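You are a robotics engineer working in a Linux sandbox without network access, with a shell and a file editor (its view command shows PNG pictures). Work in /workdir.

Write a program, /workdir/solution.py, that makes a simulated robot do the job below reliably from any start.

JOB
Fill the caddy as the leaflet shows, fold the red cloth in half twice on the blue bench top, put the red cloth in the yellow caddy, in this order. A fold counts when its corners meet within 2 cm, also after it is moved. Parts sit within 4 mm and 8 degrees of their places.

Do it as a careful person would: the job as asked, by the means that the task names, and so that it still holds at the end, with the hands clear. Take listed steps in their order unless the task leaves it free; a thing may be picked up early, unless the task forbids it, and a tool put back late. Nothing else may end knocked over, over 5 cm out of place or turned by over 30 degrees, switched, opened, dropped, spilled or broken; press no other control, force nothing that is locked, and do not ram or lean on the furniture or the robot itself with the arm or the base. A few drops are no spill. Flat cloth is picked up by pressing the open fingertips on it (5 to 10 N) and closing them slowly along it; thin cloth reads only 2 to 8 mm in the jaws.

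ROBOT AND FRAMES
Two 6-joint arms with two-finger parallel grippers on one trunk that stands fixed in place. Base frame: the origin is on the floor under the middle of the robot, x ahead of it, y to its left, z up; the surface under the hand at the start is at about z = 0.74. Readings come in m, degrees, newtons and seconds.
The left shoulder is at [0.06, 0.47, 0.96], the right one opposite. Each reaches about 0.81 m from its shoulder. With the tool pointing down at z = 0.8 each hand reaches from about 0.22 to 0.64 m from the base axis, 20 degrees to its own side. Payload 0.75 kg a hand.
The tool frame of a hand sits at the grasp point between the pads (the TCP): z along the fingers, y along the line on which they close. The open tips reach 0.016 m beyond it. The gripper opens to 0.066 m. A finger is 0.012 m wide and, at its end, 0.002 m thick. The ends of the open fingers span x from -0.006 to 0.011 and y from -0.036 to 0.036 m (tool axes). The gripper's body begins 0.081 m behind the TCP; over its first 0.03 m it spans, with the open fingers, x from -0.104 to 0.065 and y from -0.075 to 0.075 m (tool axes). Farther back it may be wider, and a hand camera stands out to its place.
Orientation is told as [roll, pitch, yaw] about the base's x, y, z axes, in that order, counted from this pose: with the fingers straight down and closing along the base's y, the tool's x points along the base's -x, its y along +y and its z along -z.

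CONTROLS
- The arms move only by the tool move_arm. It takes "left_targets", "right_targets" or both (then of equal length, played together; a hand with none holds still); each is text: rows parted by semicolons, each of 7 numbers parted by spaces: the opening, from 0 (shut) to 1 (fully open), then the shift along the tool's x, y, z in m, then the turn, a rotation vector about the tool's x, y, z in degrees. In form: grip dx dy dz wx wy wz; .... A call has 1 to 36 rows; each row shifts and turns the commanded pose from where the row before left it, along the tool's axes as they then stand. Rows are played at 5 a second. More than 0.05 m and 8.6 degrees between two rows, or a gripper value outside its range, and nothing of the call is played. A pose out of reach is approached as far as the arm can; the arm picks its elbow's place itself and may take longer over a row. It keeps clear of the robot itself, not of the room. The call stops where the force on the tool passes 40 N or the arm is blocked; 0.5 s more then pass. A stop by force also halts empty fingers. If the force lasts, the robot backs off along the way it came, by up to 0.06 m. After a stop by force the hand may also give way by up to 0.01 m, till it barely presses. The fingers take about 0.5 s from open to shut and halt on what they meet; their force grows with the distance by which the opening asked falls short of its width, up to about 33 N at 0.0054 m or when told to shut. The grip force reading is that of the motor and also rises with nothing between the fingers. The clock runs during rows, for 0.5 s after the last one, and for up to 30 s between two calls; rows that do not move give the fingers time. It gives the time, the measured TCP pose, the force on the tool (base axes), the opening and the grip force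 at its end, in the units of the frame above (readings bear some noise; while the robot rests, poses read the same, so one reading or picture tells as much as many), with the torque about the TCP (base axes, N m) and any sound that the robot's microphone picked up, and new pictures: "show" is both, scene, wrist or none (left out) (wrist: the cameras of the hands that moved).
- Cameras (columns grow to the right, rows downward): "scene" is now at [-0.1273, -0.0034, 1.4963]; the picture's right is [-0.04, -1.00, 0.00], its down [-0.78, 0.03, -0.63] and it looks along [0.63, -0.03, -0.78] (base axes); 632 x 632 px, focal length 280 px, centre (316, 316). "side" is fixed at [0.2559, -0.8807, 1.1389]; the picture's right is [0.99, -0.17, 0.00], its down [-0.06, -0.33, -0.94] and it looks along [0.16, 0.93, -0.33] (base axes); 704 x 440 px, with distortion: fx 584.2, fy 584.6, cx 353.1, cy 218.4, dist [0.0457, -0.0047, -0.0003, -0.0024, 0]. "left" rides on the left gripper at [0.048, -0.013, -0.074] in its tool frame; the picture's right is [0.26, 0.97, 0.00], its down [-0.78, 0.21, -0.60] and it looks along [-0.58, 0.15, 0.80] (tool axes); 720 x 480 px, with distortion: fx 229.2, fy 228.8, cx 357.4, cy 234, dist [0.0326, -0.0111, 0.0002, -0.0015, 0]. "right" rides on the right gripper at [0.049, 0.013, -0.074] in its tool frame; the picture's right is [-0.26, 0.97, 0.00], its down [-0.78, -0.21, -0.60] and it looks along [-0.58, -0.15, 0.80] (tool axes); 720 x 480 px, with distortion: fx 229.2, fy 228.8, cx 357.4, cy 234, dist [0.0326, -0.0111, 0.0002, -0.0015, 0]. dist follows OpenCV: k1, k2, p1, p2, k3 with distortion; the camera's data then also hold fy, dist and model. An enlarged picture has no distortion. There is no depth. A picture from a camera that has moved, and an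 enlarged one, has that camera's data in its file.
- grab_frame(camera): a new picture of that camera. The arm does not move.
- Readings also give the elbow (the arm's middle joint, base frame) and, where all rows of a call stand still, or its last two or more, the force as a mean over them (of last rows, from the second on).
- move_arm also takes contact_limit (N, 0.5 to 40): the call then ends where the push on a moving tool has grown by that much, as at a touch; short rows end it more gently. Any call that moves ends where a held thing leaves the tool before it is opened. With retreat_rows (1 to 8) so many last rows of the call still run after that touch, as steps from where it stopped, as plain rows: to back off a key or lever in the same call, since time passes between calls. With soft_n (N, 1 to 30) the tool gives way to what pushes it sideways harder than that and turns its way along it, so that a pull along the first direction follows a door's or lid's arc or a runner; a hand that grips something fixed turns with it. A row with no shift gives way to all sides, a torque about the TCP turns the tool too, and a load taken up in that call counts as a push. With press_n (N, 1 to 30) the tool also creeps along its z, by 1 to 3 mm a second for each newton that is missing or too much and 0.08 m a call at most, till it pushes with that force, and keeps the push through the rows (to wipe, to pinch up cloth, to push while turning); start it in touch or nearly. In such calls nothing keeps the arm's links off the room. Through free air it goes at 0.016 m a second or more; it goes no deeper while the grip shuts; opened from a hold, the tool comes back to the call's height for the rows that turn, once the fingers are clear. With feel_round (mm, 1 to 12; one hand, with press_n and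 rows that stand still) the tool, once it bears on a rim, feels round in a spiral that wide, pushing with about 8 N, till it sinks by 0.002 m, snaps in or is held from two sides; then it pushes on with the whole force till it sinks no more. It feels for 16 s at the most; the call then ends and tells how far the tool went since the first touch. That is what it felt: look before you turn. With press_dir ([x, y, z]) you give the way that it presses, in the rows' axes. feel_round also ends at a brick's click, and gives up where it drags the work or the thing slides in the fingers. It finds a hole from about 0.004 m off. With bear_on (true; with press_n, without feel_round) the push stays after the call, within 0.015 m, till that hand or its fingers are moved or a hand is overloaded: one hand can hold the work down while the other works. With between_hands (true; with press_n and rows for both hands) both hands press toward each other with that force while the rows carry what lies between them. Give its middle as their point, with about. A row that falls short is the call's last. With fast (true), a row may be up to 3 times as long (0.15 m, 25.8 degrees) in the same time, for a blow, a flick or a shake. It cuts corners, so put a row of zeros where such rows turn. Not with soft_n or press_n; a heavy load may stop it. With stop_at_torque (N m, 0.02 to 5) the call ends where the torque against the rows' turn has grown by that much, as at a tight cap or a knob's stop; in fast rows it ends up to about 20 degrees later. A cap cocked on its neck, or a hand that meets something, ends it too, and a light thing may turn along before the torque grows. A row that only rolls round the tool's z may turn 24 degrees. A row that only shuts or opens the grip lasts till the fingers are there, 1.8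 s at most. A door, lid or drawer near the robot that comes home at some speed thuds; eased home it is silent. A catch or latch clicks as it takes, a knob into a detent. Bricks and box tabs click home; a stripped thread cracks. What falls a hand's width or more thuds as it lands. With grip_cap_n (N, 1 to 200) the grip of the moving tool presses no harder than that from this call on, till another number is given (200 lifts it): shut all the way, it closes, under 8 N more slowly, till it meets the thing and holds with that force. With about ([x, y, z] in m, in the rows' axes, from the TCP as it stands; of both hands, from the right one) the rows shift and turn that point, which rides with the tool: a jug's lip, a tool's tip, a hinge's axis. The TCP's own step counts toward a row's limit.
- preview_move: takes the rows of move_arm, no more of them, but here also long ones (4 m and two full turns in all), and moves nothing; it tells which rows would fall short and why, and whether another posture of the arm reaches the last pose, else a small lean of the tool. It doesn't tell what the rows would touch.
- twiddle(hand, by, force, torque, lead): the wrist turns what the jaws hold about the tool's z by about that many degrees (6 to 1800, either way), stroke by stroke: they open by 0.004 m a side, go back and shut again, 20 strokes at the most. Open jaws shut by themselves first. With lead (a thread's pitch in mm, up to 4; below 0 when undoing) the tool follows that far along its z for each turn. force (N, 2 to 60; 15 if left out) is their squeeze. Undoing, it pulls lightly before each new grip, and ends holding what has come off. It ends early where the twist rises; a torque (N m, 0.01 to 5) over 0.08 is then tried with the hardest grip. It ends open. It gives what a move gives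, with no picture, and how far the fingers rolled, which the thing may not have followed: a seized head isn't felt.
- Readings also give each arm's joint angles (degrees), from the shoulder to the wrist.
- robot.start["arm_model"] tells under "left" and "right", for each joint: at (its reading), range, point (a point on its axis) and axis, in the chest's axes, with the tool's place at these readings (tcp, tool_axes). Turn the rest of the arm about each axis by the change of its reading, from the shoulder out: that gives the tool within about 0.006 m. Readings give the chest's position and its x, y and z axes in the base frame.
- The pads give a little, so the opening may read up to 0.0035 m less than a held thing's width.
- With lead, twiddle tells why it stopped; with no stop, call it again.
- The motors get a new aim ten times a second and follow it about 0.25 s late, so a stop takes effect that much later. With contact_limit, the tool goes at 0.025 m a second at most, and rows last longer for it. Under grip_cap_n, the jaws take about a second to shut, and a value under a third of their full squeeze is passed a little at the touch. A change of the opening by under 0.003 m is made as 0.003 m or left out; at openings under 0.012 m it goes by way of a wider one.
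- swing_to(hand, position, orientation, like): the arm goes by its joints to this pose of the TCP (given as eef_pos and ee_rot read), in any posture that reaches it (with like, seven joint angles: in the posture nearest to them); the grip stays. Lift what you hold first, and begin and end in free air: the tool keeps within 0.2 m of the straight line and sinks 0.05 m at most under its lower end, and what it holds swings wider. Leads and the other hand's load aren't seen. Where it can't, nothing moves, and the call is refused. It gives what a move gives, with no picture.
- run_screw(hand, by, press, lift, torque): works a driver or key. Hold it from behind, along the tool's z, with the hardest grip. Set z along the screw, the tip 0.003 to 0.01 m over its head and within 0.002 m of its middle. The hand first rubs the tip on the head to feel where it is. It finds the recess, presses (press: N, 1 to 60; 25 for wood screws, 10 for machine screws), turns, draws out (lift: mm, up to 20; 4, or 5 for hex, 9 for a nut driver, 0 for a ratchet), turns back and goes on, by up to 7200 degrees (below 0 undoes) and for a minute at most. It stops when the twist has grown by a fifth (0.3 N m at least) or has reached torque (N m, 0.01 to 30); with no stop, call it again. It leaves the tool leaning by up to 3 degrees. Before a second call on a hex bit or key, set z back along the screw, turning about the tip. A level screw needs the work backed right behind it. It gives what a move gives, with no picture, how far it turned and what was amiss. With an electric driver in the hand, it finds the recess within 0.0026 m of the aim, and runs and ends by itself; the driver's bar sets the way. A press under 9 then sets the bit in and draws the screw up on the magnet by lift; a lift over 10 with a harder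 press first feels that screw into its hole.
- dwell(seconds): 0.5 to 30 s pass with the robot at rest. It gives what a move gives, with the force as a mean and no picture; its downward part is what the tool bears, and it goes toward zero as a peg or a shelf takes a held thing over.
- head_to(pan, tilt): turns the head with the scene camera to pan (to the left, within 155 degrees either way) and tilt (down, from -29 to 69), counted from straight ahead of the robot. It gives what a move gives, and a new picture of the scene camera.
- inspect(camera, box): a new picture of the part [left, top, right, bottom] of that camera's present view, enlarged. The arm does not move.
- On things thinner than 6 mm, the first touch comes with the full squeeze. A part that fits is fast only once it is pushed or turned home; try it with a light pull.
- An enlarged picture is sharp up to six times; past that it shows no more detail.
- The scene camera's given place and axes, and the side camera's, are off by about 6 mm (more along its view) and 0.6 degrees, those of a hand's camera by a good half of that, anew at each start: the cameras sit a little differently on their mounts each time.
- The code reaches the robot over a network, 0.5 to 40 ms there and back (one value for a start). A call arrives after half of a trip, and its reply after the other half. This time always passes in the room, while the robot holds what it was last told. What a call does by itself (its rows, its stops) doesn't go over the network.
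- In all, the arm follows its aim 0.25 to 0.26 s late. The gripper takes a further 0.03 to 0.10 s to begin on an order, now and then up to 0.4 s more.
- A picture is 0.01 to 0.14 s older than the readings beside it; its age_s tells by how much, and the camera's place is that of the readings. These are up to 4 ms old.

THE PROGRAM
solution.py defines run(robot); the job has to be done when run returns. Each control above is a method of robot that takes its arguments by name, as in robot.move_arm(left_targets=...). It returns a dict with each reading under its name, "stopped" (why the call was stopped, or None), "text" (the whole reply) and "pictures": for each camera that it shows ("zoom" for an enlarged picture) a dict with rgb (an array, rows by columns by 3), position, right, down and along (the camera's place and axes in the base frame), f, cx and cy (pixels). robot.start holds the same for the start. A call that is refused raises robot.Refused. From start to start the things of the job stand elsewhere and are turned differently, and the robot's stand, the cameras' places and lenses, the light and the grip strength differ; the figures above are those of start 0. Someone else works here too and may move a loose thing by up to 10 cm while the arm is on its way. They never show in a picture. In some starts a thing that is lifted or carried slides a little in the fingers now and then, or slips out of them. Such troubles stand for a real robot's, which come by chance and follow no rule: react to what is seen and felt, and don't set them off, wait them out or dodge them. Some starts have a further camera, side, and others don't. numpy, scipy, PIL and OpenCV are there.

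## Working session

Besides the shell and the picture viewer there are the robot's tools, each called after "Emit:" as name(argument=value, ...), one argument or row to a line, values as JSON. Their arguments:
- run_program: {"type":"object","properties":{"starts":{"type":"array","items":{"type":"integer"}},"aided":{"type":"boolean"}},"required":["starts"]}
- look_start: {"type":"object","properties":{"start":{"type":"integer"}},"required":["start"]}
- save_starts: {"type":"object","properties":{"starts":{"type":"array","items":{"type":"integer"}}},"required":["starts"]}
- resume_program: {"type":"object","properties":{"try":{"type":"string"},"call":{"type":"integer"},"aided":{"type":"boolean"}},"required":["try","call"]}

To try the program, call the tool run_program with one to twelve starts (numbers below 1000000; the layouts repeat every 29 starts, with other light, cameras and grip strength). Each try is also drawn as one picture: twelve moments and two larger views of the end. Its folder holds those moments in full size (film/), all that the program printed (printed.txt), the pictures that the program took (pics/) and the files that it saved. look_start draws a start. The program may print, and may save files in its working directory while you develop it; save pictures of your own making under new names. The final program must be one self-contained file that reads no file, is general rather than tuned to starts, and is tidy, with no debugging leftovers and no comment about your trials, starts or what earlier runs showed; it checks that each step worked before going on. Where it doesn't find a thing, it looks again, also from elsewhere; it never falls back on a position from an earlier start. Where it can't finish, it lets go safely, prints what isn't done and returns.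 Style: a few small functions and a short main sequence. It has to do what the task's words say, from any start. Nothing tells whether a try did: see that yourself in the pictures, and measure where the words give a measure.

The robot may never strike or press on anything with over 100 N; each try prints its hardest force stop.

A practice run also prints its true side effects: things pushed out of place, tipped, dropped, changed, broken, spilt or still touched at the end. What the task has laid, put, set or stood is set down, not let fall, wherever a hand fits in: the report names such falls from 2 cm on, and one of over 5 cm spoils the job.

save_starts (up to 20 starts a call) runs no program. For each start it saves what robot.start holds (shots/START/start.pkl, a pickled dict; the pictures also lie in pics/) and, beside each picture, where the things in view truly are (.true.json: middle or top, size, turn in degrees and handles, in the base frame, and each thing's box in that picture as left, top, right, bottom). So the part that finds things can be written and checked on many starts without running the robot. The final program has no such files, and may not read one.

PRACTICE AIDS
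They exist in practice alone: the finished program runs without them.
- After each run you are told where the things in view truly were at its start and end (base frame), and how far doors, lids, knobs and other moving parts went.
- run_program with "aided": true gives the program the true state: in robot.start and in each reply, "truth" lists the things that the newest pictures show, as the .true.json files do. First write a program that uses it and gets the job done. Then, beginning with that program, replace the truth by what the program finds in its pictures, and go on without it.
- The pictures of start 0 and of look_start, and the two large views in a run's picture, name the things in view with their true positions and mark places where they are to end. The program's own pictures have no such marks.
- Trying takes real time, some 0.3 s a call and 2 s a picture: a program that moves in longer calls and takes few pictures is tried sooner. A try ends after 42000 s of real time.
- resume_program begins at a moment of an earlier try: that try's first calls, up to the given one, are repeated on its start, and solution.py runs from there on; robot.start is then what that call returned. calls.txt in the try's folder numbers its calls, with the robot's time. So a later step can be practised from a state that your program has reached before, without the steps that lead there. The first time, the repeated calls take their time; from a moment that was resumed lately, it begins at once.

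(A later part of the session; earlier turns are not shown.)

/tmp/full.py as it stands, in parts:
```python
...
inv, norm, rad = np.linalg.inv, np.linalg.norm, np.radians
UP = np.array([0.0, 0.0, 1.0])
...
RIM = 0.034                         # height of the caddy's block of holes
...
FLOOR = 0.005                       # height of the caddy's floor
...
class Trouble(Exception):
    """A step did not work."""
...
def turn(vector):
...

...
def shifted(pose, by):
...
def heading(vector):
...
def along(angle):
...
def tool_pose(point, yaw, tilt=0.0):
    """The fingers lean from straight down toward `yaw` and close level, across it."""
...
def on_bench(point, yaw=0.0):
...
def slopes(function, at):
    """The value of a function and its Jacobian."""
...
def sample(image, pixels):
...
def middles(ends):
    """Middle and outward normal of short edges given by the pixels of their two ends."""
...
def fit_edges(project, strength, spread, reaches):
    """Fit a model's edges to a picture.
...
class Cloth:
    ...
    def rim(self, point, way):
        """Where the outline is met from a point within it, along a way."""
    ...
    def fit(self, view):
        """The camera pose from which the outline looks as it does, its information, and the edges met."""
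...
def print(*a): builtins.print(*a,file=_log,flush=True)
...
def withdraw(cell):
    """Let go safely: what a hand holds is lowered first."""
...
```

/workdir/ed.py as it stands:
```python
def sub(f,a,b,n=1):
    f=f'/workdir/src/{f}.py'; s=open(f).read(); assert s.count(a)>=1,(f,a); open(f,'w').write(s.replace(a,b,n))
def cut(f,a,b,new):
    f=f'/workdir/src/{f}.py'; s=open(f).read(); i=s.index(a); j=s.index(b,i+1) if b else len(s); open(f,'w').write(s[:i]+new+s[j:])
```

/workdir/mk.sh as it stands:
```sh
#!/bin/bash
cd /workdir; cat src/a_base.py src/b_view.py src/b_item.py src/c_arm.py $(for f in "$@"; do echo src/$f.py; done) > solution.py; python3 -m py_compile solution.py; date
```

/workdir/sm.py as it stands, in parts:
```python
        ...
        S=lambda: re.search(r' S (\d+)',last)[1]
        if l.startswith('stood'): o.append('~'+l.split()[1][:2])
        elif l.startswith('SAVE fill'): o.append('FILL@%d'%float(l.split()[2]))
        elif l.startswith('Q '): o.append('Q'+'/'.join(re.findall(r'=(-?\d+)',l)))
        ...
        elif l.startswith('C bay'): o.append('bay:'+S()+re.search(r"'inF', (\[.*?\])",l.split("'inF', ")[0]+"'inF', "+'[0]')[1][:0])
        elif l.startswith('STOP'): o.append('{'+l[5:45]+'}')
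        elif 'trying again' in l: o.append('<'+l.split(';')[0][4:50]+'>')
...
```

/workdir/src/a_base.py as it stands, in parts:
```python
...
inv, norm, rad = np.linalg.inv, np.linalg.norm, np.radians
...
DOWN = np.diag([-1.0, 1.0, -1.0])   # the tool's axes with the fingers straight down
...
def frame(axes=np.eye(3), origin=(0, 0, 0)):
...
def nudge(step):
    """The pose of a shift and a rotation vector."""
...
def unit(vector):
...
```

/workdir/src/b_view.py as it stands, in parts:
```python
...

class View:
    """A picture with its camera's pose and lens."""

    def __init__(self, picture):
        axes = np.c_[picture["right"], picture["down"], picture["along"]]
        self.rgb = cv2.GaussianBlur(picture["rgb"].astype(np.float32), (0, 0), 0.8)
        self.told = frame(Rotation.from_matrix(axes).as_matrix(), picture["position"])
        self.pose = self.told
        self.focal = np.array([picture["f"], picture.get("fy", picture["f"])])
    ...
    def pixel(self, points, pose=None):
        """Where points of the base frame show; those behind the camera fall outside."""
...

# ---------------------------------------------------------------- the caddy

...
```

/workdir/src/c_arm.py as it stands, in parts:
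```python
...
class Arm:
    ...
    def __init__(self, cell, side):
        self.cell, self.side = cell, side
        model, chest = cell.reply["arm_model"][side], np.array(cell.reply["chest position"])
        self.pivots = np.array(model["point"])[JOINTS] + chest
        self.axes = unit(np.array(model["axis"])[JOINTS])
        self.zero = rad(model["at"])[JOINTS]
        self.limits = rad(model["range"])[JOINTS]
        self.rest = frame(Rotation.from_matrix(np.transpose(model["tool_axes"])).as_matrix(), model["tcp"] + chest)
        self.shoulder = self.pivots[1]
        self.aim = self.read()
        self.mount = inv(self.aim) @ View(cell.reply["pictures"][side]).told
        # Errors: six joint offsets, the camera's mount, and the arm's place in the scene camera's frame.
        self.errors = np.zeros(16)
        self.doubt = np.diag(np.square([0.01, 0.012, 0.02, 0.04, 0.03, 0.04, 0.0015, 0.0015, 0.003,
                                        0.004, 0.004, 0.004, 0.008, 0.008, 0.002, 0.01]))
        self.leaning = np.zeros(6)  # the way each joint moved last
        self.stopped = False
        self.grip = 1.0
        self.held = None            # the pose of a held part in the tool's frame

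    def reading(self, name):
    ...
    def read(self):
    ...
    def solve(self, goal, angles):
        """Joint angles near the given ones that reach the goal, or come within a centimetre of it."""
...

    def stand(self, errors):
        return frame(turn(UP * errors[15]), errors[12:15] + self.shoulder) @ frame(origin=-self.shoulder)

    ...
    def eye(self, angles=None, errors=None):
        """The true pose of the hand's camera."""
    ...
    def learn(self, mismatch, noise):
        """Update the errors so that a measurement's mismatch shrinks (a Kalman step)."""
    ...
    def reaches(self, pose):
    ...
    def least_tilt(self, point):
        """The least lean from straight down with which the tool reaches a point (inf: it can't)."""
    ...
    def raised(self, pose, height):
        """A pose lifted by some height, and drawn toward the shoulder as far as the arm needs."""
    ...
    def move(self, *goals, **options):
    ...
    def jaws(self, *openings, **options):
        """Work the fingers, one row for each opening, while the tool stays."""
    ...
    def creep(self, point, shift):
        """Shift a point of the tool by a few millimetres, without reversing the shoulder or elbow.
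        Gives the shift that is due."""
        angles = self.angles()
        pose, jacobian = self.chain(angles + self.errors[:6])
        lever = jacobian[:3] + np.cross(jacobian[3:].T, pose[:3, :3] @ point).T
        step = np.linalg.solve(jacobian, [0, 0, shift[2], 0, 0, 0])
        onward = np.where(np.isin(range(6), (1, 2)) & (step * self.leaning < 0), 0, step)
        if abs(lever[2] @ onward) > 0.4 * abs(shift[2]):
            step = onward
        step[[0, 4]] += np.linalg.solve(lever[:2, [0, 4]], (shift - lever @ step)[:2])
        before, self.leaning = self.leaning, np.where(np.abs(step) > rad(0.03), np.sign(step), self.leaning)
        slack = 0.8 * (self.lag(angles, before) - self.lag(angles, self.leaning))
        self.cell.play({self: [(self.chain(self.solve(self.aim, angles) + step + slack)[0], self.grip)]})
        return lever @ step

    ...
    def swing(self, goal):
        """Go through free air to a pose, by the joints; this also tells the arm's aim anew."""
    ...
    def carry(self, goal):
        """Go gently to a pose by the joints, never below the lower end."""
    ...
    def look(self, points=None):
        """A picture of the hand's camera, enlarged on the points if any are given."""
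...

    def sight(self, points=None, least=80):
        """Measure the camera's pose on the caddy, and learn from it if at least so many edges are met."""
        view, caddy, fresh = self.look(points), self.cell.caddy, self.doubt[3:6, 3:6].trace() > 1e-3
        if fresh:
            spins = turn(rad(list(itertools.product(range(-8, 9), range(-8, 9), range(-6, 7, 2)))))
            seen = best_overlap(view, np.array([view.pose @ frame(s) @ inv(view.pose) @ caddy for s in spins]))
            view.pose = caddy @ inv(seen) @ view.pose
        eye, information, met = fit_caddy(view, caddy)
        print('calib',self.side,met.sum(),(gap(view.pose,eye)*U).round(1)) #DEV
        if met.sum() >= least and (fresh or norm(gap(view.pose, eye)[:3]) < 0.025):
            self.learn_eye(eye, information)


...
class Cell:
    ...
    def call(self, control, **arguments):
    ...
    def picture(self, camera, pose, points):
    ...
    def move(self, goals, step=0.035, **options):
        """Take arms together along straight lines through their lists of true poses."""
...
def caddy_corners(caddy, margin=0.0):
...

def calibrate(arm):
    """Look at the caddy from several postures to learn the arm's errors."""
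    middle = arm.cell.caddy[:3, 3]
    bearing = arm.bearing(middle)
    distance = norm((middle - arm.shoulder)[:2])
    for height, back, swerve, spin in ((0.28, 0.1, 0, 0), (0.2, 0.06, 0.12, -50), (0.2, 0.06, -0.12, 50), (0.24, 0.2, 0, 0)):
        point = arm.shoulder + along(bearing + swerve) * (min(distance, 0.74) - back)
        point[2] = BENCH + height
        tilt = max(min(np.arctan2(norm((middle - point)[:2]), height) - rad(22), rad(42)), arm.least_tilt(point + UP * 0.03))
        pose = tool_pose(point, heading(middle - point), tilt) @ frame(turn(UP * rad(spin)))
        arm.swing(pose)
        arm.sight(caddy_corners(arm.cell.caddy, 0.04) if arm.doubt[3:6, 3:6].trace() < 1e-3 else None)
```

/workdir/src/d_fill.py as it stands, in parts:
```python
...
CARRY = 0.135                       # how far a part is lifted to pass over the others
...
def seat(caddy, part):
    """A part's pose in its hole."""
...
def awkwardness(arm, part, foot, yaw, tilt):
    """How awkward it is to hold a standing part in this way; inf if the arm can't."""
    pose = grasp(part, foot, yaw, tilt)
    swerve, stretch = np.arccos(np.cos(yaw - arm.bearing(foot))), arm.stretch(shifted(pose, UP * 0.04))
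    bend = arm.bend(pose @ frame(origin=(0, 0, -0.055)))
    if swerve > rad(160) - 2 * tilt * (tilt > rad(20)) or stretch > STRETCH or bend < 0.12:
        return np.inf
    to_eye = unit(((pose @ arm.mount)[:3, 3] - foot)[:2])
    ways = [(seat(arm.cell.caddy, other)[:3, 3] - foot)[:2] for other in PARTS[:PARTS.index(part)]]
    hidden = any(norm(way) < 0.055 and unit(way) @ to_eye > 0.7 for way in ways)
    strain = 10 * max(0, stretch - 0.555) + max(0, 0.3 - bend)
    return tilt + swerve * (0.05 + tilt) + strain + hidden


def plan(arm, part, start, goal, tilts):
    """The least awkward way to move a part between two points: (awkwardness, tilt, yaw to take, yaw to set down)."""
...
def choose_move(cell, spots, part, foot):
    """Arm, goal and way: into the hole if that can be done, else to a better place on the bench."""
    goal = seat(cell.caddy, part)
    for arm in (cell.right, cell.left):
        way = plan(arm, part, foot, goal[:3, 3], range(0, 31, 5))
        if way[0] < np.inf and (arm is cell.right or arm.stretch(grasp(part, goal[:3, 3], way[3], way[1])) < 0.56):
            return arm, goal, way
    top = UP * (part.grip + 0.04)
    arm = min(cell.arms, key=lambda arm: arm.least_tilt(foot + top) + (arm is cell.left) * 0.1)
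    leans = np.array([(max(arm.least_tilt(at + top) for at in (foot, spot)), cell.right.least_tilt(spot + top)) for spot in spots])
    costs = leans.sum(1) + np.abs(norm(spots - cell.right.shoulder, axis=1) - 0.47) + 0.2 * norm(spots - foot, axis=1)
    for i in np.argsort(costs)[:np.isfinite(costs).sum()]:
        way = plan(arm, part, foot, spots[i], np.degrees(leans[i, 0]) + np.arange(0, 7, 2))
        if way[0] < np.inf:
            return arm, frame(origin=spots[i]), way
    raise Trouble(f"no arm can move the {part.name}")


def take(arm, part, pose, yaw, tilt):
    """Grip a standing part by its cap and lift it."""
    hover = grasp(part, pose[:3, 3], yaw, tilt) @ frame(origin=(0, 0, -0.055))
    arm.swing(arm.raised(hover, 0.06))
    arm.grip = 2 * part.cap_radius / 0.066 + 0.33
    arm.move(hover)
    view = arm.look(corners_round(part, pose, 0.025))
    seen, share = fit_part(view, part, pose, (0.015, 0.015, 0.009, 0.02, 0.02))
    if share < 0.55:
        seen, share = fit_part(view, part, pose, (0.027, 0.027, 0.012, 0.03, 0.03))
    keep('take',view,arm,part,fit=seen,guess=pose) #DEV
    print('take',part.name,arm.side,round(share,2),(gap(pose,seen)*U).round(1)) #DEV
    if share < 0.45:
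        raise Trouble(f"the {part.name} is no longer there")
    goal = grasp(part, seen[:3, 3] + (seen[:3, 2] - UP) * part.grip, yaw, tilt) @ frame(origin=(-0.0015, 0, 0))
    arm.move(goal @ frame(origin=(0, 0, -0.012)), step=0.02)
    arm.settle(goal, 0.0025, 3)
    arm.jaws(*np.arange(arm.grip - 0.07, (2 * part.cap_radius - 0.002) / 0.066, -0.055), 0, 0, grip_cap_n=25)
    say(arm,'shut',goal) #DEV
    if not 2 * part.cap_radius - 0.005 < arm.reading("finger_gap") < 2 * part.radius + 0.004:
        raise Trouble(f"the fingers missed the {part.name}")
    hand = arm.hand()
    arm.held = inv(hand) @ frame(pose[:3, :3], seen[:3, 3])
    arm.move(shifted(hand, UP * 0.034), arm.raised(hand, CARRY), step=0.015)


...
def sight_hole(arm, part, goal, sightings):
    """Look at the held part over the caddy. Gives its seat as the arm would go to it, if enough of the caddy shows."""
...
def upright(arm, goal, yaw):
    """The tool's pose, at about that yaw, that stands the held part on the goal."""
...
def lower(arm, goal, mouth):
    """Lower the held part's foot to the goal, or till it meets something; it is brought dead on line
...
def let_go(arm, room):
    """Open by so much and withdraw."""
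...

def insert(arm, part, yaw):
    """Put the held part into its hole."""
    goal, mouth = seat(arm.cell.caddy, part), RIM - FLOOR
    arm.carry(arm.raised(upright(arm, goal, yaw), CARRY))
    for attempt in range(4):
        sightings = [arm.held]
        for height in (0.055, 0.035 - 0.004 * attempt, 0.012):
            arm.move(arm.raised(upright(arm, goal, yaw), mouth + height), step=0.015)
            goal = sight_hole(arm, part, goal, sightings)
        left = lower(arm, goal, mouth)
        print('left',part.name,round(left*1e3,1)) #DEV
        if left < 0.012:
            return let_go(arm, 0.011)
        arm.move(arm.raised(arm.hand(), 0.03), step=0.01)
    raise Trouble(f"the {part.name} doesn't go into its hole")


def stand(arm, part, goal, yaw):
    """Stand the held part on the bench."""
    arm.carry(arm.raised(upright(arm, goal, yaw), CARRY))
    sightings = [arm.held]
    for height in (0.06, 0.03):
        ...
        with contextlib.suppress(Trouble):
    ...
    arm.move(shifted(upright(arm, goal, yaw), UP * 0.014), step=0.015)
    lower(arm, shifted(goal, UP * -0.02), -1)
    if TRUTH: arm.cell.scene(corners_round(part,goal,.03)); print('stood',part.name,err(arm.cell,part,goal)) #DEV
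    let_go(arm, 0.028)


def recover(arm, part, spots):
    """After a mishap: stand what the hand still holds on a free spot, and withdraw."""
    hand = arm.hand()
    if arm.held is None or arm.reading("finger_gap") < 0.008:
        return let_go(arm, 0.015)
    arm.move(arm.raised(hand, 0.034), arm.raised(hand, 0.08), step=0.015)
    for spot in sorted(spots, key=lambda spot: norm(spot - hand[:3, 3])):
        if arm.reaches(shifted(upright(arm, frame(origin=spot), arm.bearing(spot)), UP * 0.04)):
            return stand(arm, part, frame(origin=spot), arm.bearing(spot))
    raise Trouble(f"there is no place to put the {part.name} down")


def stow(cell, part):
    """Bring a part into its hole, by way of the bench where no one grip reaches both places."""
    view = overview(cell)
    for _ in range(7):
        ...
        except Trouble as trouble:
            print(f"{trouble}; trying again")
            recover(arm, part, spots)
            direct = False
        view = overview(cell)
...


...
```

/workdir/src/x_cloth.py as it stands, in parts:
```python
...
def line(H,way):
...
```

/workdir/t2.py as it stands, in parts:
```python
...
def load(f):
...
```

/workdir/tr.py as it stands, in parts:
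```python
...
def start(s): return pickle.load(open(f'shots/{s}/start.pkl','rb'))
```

View /workdir/v/a.png

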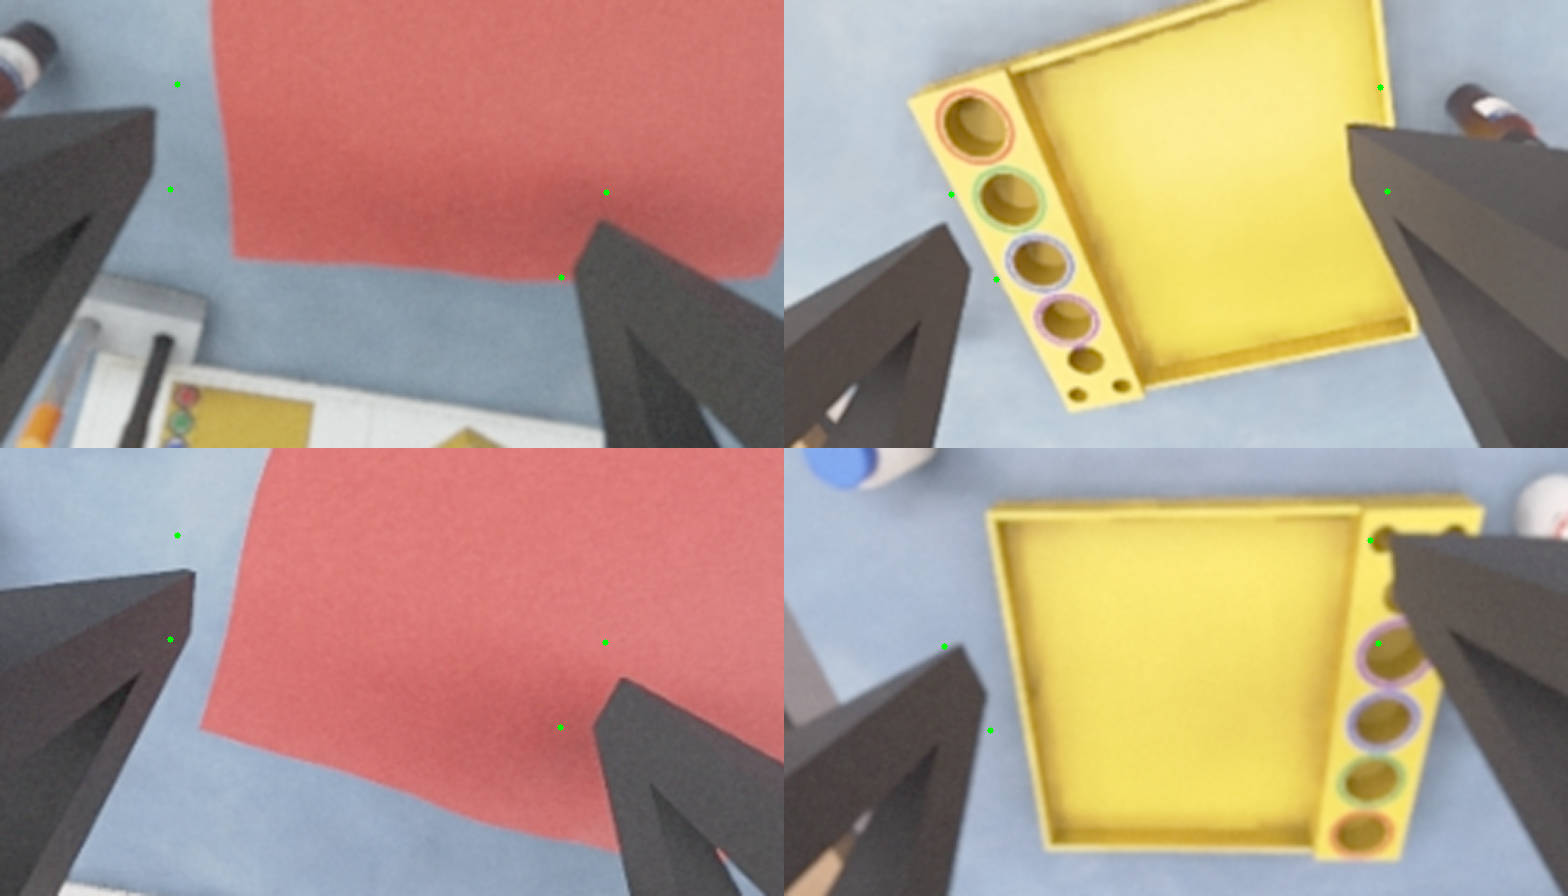

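```bash
cd /workdir; cat > t30.py <<'E'
import pickle,glob,cv2,numpy as np
from scipy.optimize import least_squares
exec(open('src/a_base.py').read()); exec(open('src/b_view.py').read())
np.set_printoptions(precision=2,suppress=True,linewidth=170)
D=[]
for s in range(40):
    r=pickle.load(open(f'shots/{s}/start.pkl','rb'))
    for side in ('left','right'):
        v=View(r['pictures'][side]); H=frame(Rotation.from_euler('xyz',r[side+'_ee_rot'],degrees=True).as_matrix()@DOWN,r[side+'_eef_pos'])
        D.append((s,side,v,inv(H)@v.told,r[side+'_finger_gap']))
def model(g):
    xa,ya,dx,dy,xb,ex,yb=g; E=[]
    lines=[(np.array([xa+dx*.04,ya+dy*.04,-.024]),np.array([xa,ya,.016]),20),(np.array([xa,yb,.016]),np.array([xb,yb,.016]),8),(np.array([xb,yb,.016]),np.array([xb+ex*.04,yb,-.024]),20)]
    for sgn in (1,-1):
        for a,b,n in lines:
            P=np.linspace(a,b,n+3)[1:-1]*[1,sgn,1]
            E+=[[p,q][::sgn*SG] for p,q in zip(P,P[1:])]
    return np.transpose(E,(1,0,2))
SG=1
if __name__=='__main__':
    s,side,v,M,_=D[0]; print(set(d[4] for d in D))
    # start 0 left: pixel of silhouettes
    px=lambda x,y: np.array([x,y])/2.8+[220,130]-.5
    def res(p):
        xa,ya,dx,dy,xb,ex=p[:6]; T=M@nudge(np.r_[p[6:9],0,0,0]); o=[]
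        for sgn,A,A2,B,B2 in ((-1,(152,106),(0,120),(154,172),(15,448)),(1,(602,220),(784,318),(573,270),(606,448))):
            for P,d,q,q2 in (([xa,ya,.016],[dx,dy,-1],A,A2),([xb,.033,.016],[ex,0,-1],B,B2)):
                P=np.array(P)*[1,sgn,1]; d=np.array(d)*[1,sgn,1]; a,b=v.pixel(np.array([P,P+d*.02]),T); u=unit(b-a); w=px(*q2)-a
                o+=[*(a-px(*q)),u[0]*w[1]-u[1]*w[0]]
        return np.r_[o,p[6:9]/.003]
    r=least_squares(res,[.008,.035,.2,.3,-.003,-.2,0,0,0]); print(r.x*1e3,r.fun)
E
python3 t30.py
```

```text
{0.066, 0.0659, 0.0661}
[   8.84   33.57  220.15  398.46   -1.05 -190.42    1.64   -2.44    4.02] [-0.45  0.56  0.   -0.76  0.24  0.91 -0.19 -0.83  0.   -0.9  -0.57  0.97  0.55 -0.81  1.34]
```

```bash
cd /workdir; cat > t31.py <<'E'
from t30 import *
import t30
g=np.array([.0088,.034,.22,.4,-.001,-.19,.033])
def strength_of(v):
    bright=np.log(v.rgb.max(2)+10)
    def strength(px):
        rows=sample(bright,px); return (rows[:,4:]-rows[:,:-4])/.12
    return strength
s,side,v,M,_=D[0]
for SG in (1,-1):
    t30.SG=SG; x,I,met=fit_edges(lambda x:v.pixel(model(g),M@nudge(x)),strength_of(v),np.repeat([.003,.005],3),(16,10,5,3,2)); print(SG,met.mean())
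    if met.mean()>.6: break
for it in range(4):
    E=model(g); X=[]; obs=[]
    for s,side,v,M,_ in D:
        x,I,met=fit_edges(lambda x:v.pixel(E,M@nudge(x)),strength_of(v),np.repeat([.003,.005],3),(16,10,5,3,2))
        mid,n=middles(v.pixel(E,M@nudge(x))); st=np.arange(-4,4.1,.25); b=sample(np.log(v.rgb.max(2)+10),mid[:,None]+st[:,None]*n[:,None]); d=b[:,8:]-b[:,:-8]
        lin=sample(v.rgb.max(2),mid[:,None]+st[:,None]*n[:,None]); 
        off=st[4:-4][d.argmax(1)]; obs.append((mid+off[:,None]*n,n,d.max(1)>.15)); X.append(np.r_[x,met.mean()])
    X=np.array(X)
    # joint Gauss-Newton on geometry with the mounts eliminated
    A=np.zeros((6,6)); B=np.zeros(6); R=[]
    for (s,side,v,M,_),x,(f,n,ok) in zip(D,X,obs):
        r,J=slopes(lambda p:((v.pixel(model(np.r_[p[6:],.033]),M@nudge(p[:6])).mean(0)-f)*n).sum(1),np.r_[x[:6],g[:6]])
        w=ok/(1+(r/.6)**2)**2; P=np.diag(np.r_[1/np.repeat([.003,.005],3)**2,np.zeros(6)]); H=J.T@(J*w[:,None])+P; b=J.T@(w*r)+P@np.r_[x[:6],np.zeros(6)]
        K=H[6:,:6]@inv(H[:6,:6]); A+=H[6:,6:]-K@H[:6,6:]; B+=b[6:]-K@b[:6]; R.append(np.where(ok,r,np.nan))
    g[:6]-=np.linalg.solve(A,B); print(g*1e3,'met',X[:,6].mean().round(2),X[:,6].min().round(2))
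for k in (0,1): print(X[k::2,:6].mean(0)*np.repeat([1e3,57.3],3),X[k::2,:6].std(0)*np.repeat([1e3,57.3],3))
print(np.nanmedian(R[0::2],0).round(1)); print(np.nanmedian(R[1::2],0).round(1)); print(np.sqrt(np.diag(inv(I+np.diag(1/np.repeat([.003,.005],3)**2))))*np.repeat([1e3,57.3],3))
E
python3 t31.py
```

```text
1 0.7916666666666666
[   8.42   33.92  217.28  399.85   -1.27 -201.95   33.  ] met 0.73 0.12
[   8.4    33.96  216.18  401.28   -1.2  -207.9    33.  ] met 0.75 0.1
[   8.38   34.05  216.07  400.84   -1.17 -210.63   33.  ] met 0.76 0.11
[   8.36   34.11  216.33  399.87   -1.16 -211.58   33.  ] met 0.76 0.11
[ 0.07 -0.49  0.6   0.02 -0.02 -0.08] [1.66 1.85 3.41 0.11 0.07 0.21]
[-0.25 -0.15  0.35  0.    0.    0.09] [2.01 1.96 2.43 0.08 0.09 0.2 ]
[ 0.   0.   0.   0.   0.   0.   0.   0.   0.   0.   0.   0.   0.   0.   0.   0.   0.   0.   0.   0.2  0.   0.   0.   0.1  0.   0.2  0.2  0.2  0.   0.   0.   0.   0.
  0.   0.   0.   0.   0.   0.   0.   0.   0.   0.   0.   0.   0.   0.  -0.2  0.   0.   0.   0.   0.   0.   0.   0.   0.   0.   0.   0.   0.   0.   0.2  0.   0.   0.1
  0.   0.   0.  -0.2 -0.2 -0.2 -0.2 -0.2 -0.2 -0.5 -0.5 -0.1  0.   0.2  0.5  0.7  1.   1.2  1.5  1.5  1.7  2.   2.2  2.5  3.   3.   3.   3.   3.   3. ]
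[ 0.1  0.   0.   0.   0.   0.   0.   0.   0.   0.   0.   0.   0.   0.   0.   0.   0.   0.   0.   0.  -0.2 -0.2 -0.2 -0.2 -0.4 -0.2 -0.5 -0.5 -0.4 -0.2  0.   0.2  0.2
  0.5  0.7  1.   1.   1.5  1.7  2.   2.2  2.2  2.6  2.9  3.   3.   3.   3.   0.   0.2  0.   0.   0.   0.   0.   0.   0.   0.   0.   0.   0.   0.   0.   0.   0.   0.
  0.2  0.2  0.   0.2  0.   0.2  0.   0.   0.   0.   0.   0.   0.   0.   0.   0.   0.   0.   0.   0.   0.   0.   0.   0.   0.   0.  -0.1  0.  -0.2  0. ]
[0.46 0.28 0.23 0.19 0.25 0.08]
```

```bash
cd /workdir; python3 - <<'E'
from ed import *
sub('b_view','# ---------------------------------------------------------------- the caddy','''def fit_fingers(view, mount):
    """The error of a hand camera's mount, from the dark ends of the open fingers; its information; the edges met."""
    outline = np.array([(0.017, 0.05, -0.024), (0.0084, 0.0341, 0.016), (0.0084, 0.033, 0.016),
                        (-0.0012, 0.033, 0.016), (-0.0041, 0.033, 0.002)])
    lines = [np.linspace(a, b, int(norm(b - a) / 0.0015) + 1)[1:-1] for a, b in itertools.pairwise(outline)]
    edges = np.concatenate([[line[:-1], line[1:]] for line in lines], 1)
    edges, bright = np.concatenate([edges, edges[::-1] * [1, -1, 1]], 1), np.log(view.rgb.max(2) + 10)

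    def strength(pixels):
        rows = sample(bright, pixels)
        return (rows[:, 4:] - rows[:, :-4]) / 0.12

    return max((fit_edges(lambda x: view.pixel(edges, mount @ nudge(x)), strength, MOUNT_SPREAD, (reach, 10, 5, 3, 2))
                for reach in (10, 18, 28)), key=lambda fit: fit[2].sum())


# ---------------------------------------------------------------- the caddy''')
sub('b_view','class View:','''MOUNT_SPREAD = np.array([0.002, 0.002, 0.003, 0.004, 0.004, 0.004])   # how far a hand's camera may sit off its place


class View:''')
sub('c_arm',"""        self.mount = inv(self.aim) @ View(cell.reply["pictures"][side]).told
""","""        self.mount = inv(self.aim) @ cell.lenses[side].told
""")
cut('c_arm',"        self.doubt = np.diag(np.square([0.01","        self.leaning = np.zeros","""        self.doubt = np.diag(np.square([0.01, 0.012, 0.02, 0.04, 0.03, 0.04, *MOUNT_SPREAD, 0.008, 0.008, 0.002, 0.01]))
""")
sub('c_arm','''    def sight(self, points=None''','''    def sight_fingers(self):
        """Learn how the camera sits, from the open fingers in its picture. Tells whether they were seen clearly."""
        x, information, met = fit_fingers(self.look(), self.mount)
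        print('fingers',self.side,met.mean().round(2),(x*U).round(1)) #DEV
        if met.mean() > 0.7:
            self.learn(lambda errors: errors[6:12] - x, inv(information + np.eye(6)) + np.diag(np.square(MOUNT_SPREAD / 6)))
        return met.mean() > 0.7

    def sight(self, points=None''')
E
cat > t32.py <<'E'
from t30 import *
X=np.array([np.r_[x*np.repeat([1e3,57.3],3),met.mean()] for s,side,v,M,_ in D for x,I,met in [fit_fingers(v,M)]])
print(np.sort(X[:,6])[:20]); ok=X[:,6]>.7
for k in (0,1): print(X[k::2][ok[k::2]].mean(0),X[k::2][ok[k::2]].std(0))
ims=[]
for i in np.argsort(X[:,6])[:4]:
    s,side,v,M,_=D[i]; ims.append(v.rgb[130:330,200:520,::-1].astype(np.uint8)); print(s,side,X[i])
cv2.imwrite('v/a.png',np.hstack(ims))
E
python3 t32.py
```

```text
[0.08 0.43 0.43 0.58 0.59 0.62 0.64 0.68 0.7  0.7  0.71 0.71 0.71 0.72 0.76 0.76 0.78 0.78 0.78 0.78]
[ 0.02 -0.29 -0.05  0.06  0.01 -0.03  0.89] [1.57 1.73 2.46 0.09 0.05 0.15 0.1 ]
[-0.27 -0.08  0.03  0.04 -0.02  0.09  0.9 ] [2.   1.81 2.06 0.08 0.06 0.18 0.07]
13 right [ 0.54  0.21 -1.47 -0.01  0.01 -0.01  0.08]
15 right [0.76 1.94 1.22 0.08 0.01 0.04 0.43]
21 right [ 1.13  1.15  1.33 -0.07  0.05  0.03  0.43]
35 right [-2.48 -2.06  0.7   0.12 -0.05  0.03  0.58]
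```

View /workdir/v/a.png

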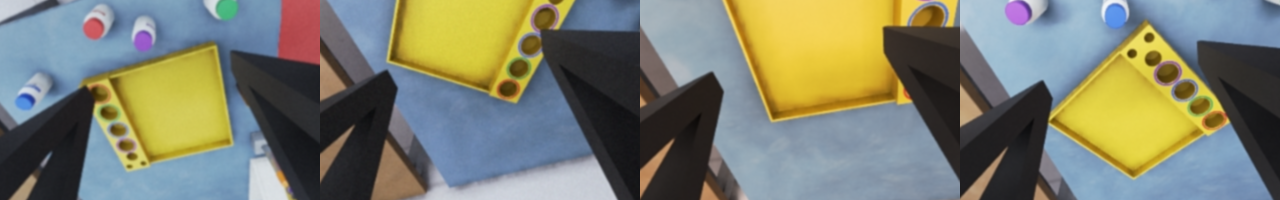

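```bash
cd /workdir; sed -i 's/bright=np.log(v.rgb.max(2)+10)/bright=v.rgb.max(2)/; s#(rows\[:,4:\]-rows\[:,:-4\])/.12#(rows[:,4:]-rows[:,:-4])/8#; s/b=sample(np.log(v.rgb.max(2)+10)/b=sample(v.rgb.max(2)/; s/d.max(1)>.15/d.max(1)>8/; s/(16,10,5,3,2)/(16,10,5,3,3)/g' t31.py; sed -i 's/np.array(\[xb+ex\*.04,yb,-.024\]),20)/np.array([xb+ex*.014,yb,.002]),8)/' t30.py; python3 t31.py | head -7; python3 - <<'E'
from t30 import *
s,side,v,M,_=D[27]; print(v.focal,v.centre,v.dist,M[:3,3], D[1][3][:3,3])
E
```

```text
1 0.9722222222222222
[   8.22   34.37  214.14  405.92   -1.67 -184.47   33.  ] met 0.91 0.08
[   8.2    34.52  212.06  408.63   -1.71 -184.65   33.  ] met 0.91 0.12
[   8.19   34.6   211.86  407.83   -1.71 -185.94   33.  ] met 0.91 0.11
[   8.18   34.62  211.76  407.66   -1.72 -187.15   33.  ] met 0.92 0.12
[-0.17 -0.23  0.25  0.02 -0.   -0.08] [1.66 1.83 3.06 0.09 0.04 0.18]
[-0.09  0.22 -0.28  0.   -0.    0.1 ] [2.14 2.02 2.5  0.07 0.05 0.2 ]
[229.2 228.8] [356.9 233.5] [ 0.03 -0.01  0.   -0.    0.  ] [ 0.05  0.01 -0.07] [ 0.05  0.01 -0.07]
```

```bash
cd /workdir; python3 - <<'E'
from ed import *
cut('b_view',"    outline = np.array([(0.017","    lines = [np.lin","""    outline = np.array([(0.0167, 0.0509, -0.024), (0.0082, 0.0346, 0.016), (0.0082, 0.033, 0.016),
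                        (-0.0017, 0.033, 0.016), (-0.0043, 0.033, 0.002)])
""")
sub('b_view',"np.log(view.rgb.max(2) + 10)","view.rgb.max(2)")
sub('b_view',"rows[:, :-4]) / 0.12","rows[:, :-4]) / 8")
sub('b_view',"(reach, 10, 5, 3, 2)","(reach, 10, 5, 3, 3)")
E
python3 t32.py; python3 - <<'E'
from t30 import *
s,side,v,M,_=D[27]
x,I,met=fit_fingers(v,M); im=cv2.resize(v.rgb[130:290,220:500,::-1].astype(np.uint8),None,fx=3,fy=3)
P=np.array([(0.0167, 0.0509, -0.024), (0.0082, 0.0346, 0.016),(-0.0017, 0.033, 0.016)])
for p in v.pixel(np.r_[P,P*[1,-1,1]],M@nudge(x)): cv2.circle(im,tuple(((p+.5-[220,130])*3).astype(int).tolist()),3,(0,255,0),-1)
cv2.imwrite('v/a.png',im)
E
```

```text
[0.08 0.43 0.47 0.49 0.68 0.7  0.7  0.71 0.71 0.78 0.79 0.79 0.8  0.82 0.83 0.83 0.83 0.84 0.84 0.86]
[-0.04 -0.18 -0.16  0.   -0.01 -0.02  0.93] [1.63 1.68 2.62 0.08 0.05 0.14 0.09]
[-0.32 -0.04 -0.26 -0.   -0.01  0.07  0.94] [2.03 1.86 2.32 0.07 0.06 0.17 0.05]
13 right [ 0.03 -0.08 -1.11  0.   -0.    0.    0.08]
21 right [ 1.09  1.4   1.31 -0.09  0.05  0.03  0.43]
28 right [ 0.28  2.93  1.65 -0.14  0.    0.01  0.47]
15 right [0.75 2.11 0.89 0.03 0.   0.05 0.49]
```

View /workdir/v/a.png

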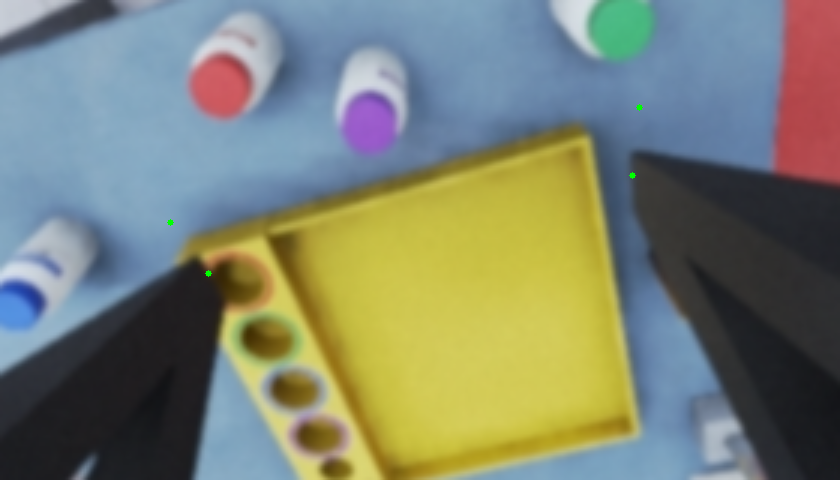

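```bash
cd /workdir; python3 - <<'E'
from ed import *
cut('b_view',"    return max((fit_edges(lambda x: view.pixel(edges, mount","# -------------","""    def fit(start):
        x, information, met = fit_edges(lambda x: view.pixel(edges, mount @ nudge(start + x)), strength,
                                        2 * MOUNT_SPREAD, (12, 8, 5, 3, 3))
        return start + x, information, met

    return max((fit(np.r_[shift, np.zeros(4)]) for shift in itertools.product((-0.005, 0, 0.005), repeat=2)),
               key=lambda fit: fit[2].sum())


""")
sub('b_view',"np.array([0.002, 0.002, 0.003, 0.004","np.array([0.0025, 0.0025, 0.0035, 0.004")
cut('c_arm',"def calibrate(arm)",None,'''def calibrate(arm):
    """Look at the fingers, and at the caddy from several postures, to learn the arm's errors."""
    middle, mount_known = arm.cell.caddy[:3, 3], False
    bearing, distance = arm.bearing(middle), min(norm((middle - arm.shoulder)[:2]), 0.68)
    arm.jaws(1)
    for height, back, swerve, spin in ((0.28, 0.1, 0, 0), (0.2, 0.06, 0.12, -50), (0.2, 0.06, -0.12, 50), (0.24, 0.2, 0, 0)):
        point = on_bench(arm.shoulder + along(bearing + swerve) * (distance - back))[:3, 3] + UP * height
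        tilt = max(min(np.arctan2(norm((middle - point)[:2]), height) - rad(25), rad(36)), arm.least_tilt(point))
        arm.swing(tool_pose(point, heading(middle - point), tilt) @ frame(turn(UP * rad(spin))))
        mount_known = mount_known or arm.sight_fingers()
        arm.sight(caddy_corners(arm.cell.caddy, 0.04) if arm.doubt[3:6, 3:6].trace() < 1e-3 else None)

''')
sub('c_arm',"""        step[[0, 4]] += np.linalg.solve(lever[:2, [0, 4]], (shift - lever @ step)[:2])
""","""        sideways = lever[:2, [0, 4]]
        step[[0, 4]] += np.linalg.solve(sideways.T @ sideways + 0.005 * np.eye(2), sideways.T @ (shift - lever @ step)[:2])
""")
sub('c_arm',"""        if abs(lever[2] @ onward) > 0.4 * abs(shift[2]):""","""        if 0.4 * shift[2] ** 2 < lever[2] @ onward * shift[2] < 2 * shift[2] ** 2:""")
cut('d_fill',"def insert","def stand",'''def feel_in(arm, goal):
    """Feel round for the hole with a part that bears on its rim. Gives the height that is left."""
    arm.cell.call("move_arm", **{f"{arm.side}_targets": "0 0 0 0 0 0 0; 0 0 0 0 0 0 0"},
                  press_n=5, feel_round=4, press_dir=(-arm.hand()[2, :3]).tolist())
    arm.aim, arm.stopped = arm.read(), True
    return (arm.hand() @ arm.held - goal)[2, 3]


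def insert(arm, part, yaw):
    """Put the held part into its hole."""
    goal, mouth = seat(arm.cell.caddy, part), RIM - FLOOR
    arm.carry(arm.raised(upright(arm, goal, yaw), CARRY))
    for attempt in range(4):
        sightings = [arm.held]
        for height in (0.055, 0.035 - 0.004 * attempt, 0.012):
            arm.move(arm.raised(upright(arm, goal, yaw), mouth + height), step=0.015)
            goal = sight_hole(arm, part, goal, sightings)
        left = lower(arm, goal, mouth)
        print('left',part.name,round(left*1e3,1)) #DEV
        if left > 0.012:
            left = feel_in(arm, goal)
            print('felt-in',part.name,round(left*1e3,1)) #DEV
        if left < 0.012:
            return let_go(arm, 0.011)
        arm.move(arm.raised(arm.hand(), 0.03), step=0.01)
    raise Trouble(f"the {part.name} doesn't go into its hole")


''')
cut('d_fill',"    top = UP * (part.grip + 0.04)","def take",'''    top = UP * (part.grip + 0.04)
    arm = min(cell.arms, key=lambda arm: arm.least_tilt(foot + top) + (arm is cell.left) * 0.1)

    def by_way_of(spot):
        """The lean that the move to a spot needs, and how awkward it is to set down there and to take up again."""
        tilt, again = max(arm.least_tilt(at + top) for at in (foot, spot)), cell.right.least_tilt(spot + top)
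        if tilt + again == np.inf:
            return np.inf, tilt
        return (min(awkwardness(arm, part, spot, arm.bearing(spot) + swerve, tilt) for swerve in (-0.5, 0, 0.5))
                + 2 * awkwardness(cell.right, part, spot, cell.right.bearing(spot), again)
                + 0.2 * norm(spot - foot) + 5 * max(0, 0.33 - spot[0])), tilt

    costs, tilts = np.reshape([by_way_of(spot) for spot in spots], (-1, 2)).T
    for i in np.argsort(costs)[:np.isfinite(costs).sum()]:
        way = plan(arm, part, foot, spots[i], np.degrees(tilts[i]) + np.arange(0, 7, 2))
        if way[0] < np.inf:
            return arm, frame(origin=spots[i]), way
    raise Trouble(f"no arm can move the {part.name}")


''')
sub('d_fill',"max(0, 0.3 - bend)","2 * max(0, 0.35 - bend)")
sub('d_fill',"    lower(arm, shifted(goal, UP * -0.02), -1)","    lower(arm, frame(origin=(*(arm.hand() @ arm.held)[:2, 3], goal[2, 3] - 0.02)), -1)")
sub('d_fill','''            print(f"{trouble}; trying again")
            recover(arm, part, spots)
''','''            print(f"{trouble}; trying again")
            recover(arm, part, spots)
''')
cut('d_fill',"def recover","def stow",'''def recover(arm, part, spots):
    """After a mishap: stand what the hand still holds on a free spot, and withdraw."""
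    with contextlib.suppress(Trouble):
        if arm.held is not None and arm.reading("finger_gap") > 0.008:
            hand = arm.hand()
            arm.move(arm.raised(hand, 0.034), arm.raised(hand, 0.08), step=0.015)
            for spot in sorted(spots, key=lambda spot: norm(spot - hand[:3, 3])):
                if arm.reaches(shifted(upright(arm, frame(origin=spot), arm.bearing(spot)), UP * 0.04)):
                    return stand(arm, part, frame(origin=spot), arm.bearing(spot))
    if arm.held is not None and arm.reading("finger_gap") > 0.008:
        raise Trouble(f"the {part.name} can't be put down")
    let_go(arm, 0.015)


''')
E
python3 t32.py | head -3; echo "def fold(cell): raise Trouble('END')" > src/i2.py; sed -i "s/elif l.startswith('SAVE fill')/elif l.startswith('felt-in'): o.append('%'+l.split()[1][:2]+('+' if float(l.split()[2])<12 else '-'))\n        elif l.startswith('SAVE fill')/; s/elif l.startswith('STOP'):/elif l.startswith('STOP') and 'sank' not in l:/; s/o.append('~'+l.split()\[1\]\[:2\])/o.append('~'+l.split()[1][:2]+l.split()[-1][:-1])/" sm.py; ./mk.sh d_fill e_haul f_fold x_dev x_dev2 g_main i2
```

```text
[0.78 0.8  0.84 0.88 0.88 0.92 0.93 0.93 0.93 0.93 0.95 0.95 0.95 0.95 0.96 0.96 0.96 0.96 0.96 0.96]
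[-0.25 -0.12 -0.3  -0.    0.04 -0.09  0.99] [1.76 1.98 4.35 0.17 0.05 0.2  0.03]
[-0.25  0.01 -0.15 -0.02  0.05  0.12  0.96] [2.35 2.09 3.65 0.13 0.06 0.23 0.04]
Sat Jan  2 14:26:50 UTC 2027
```

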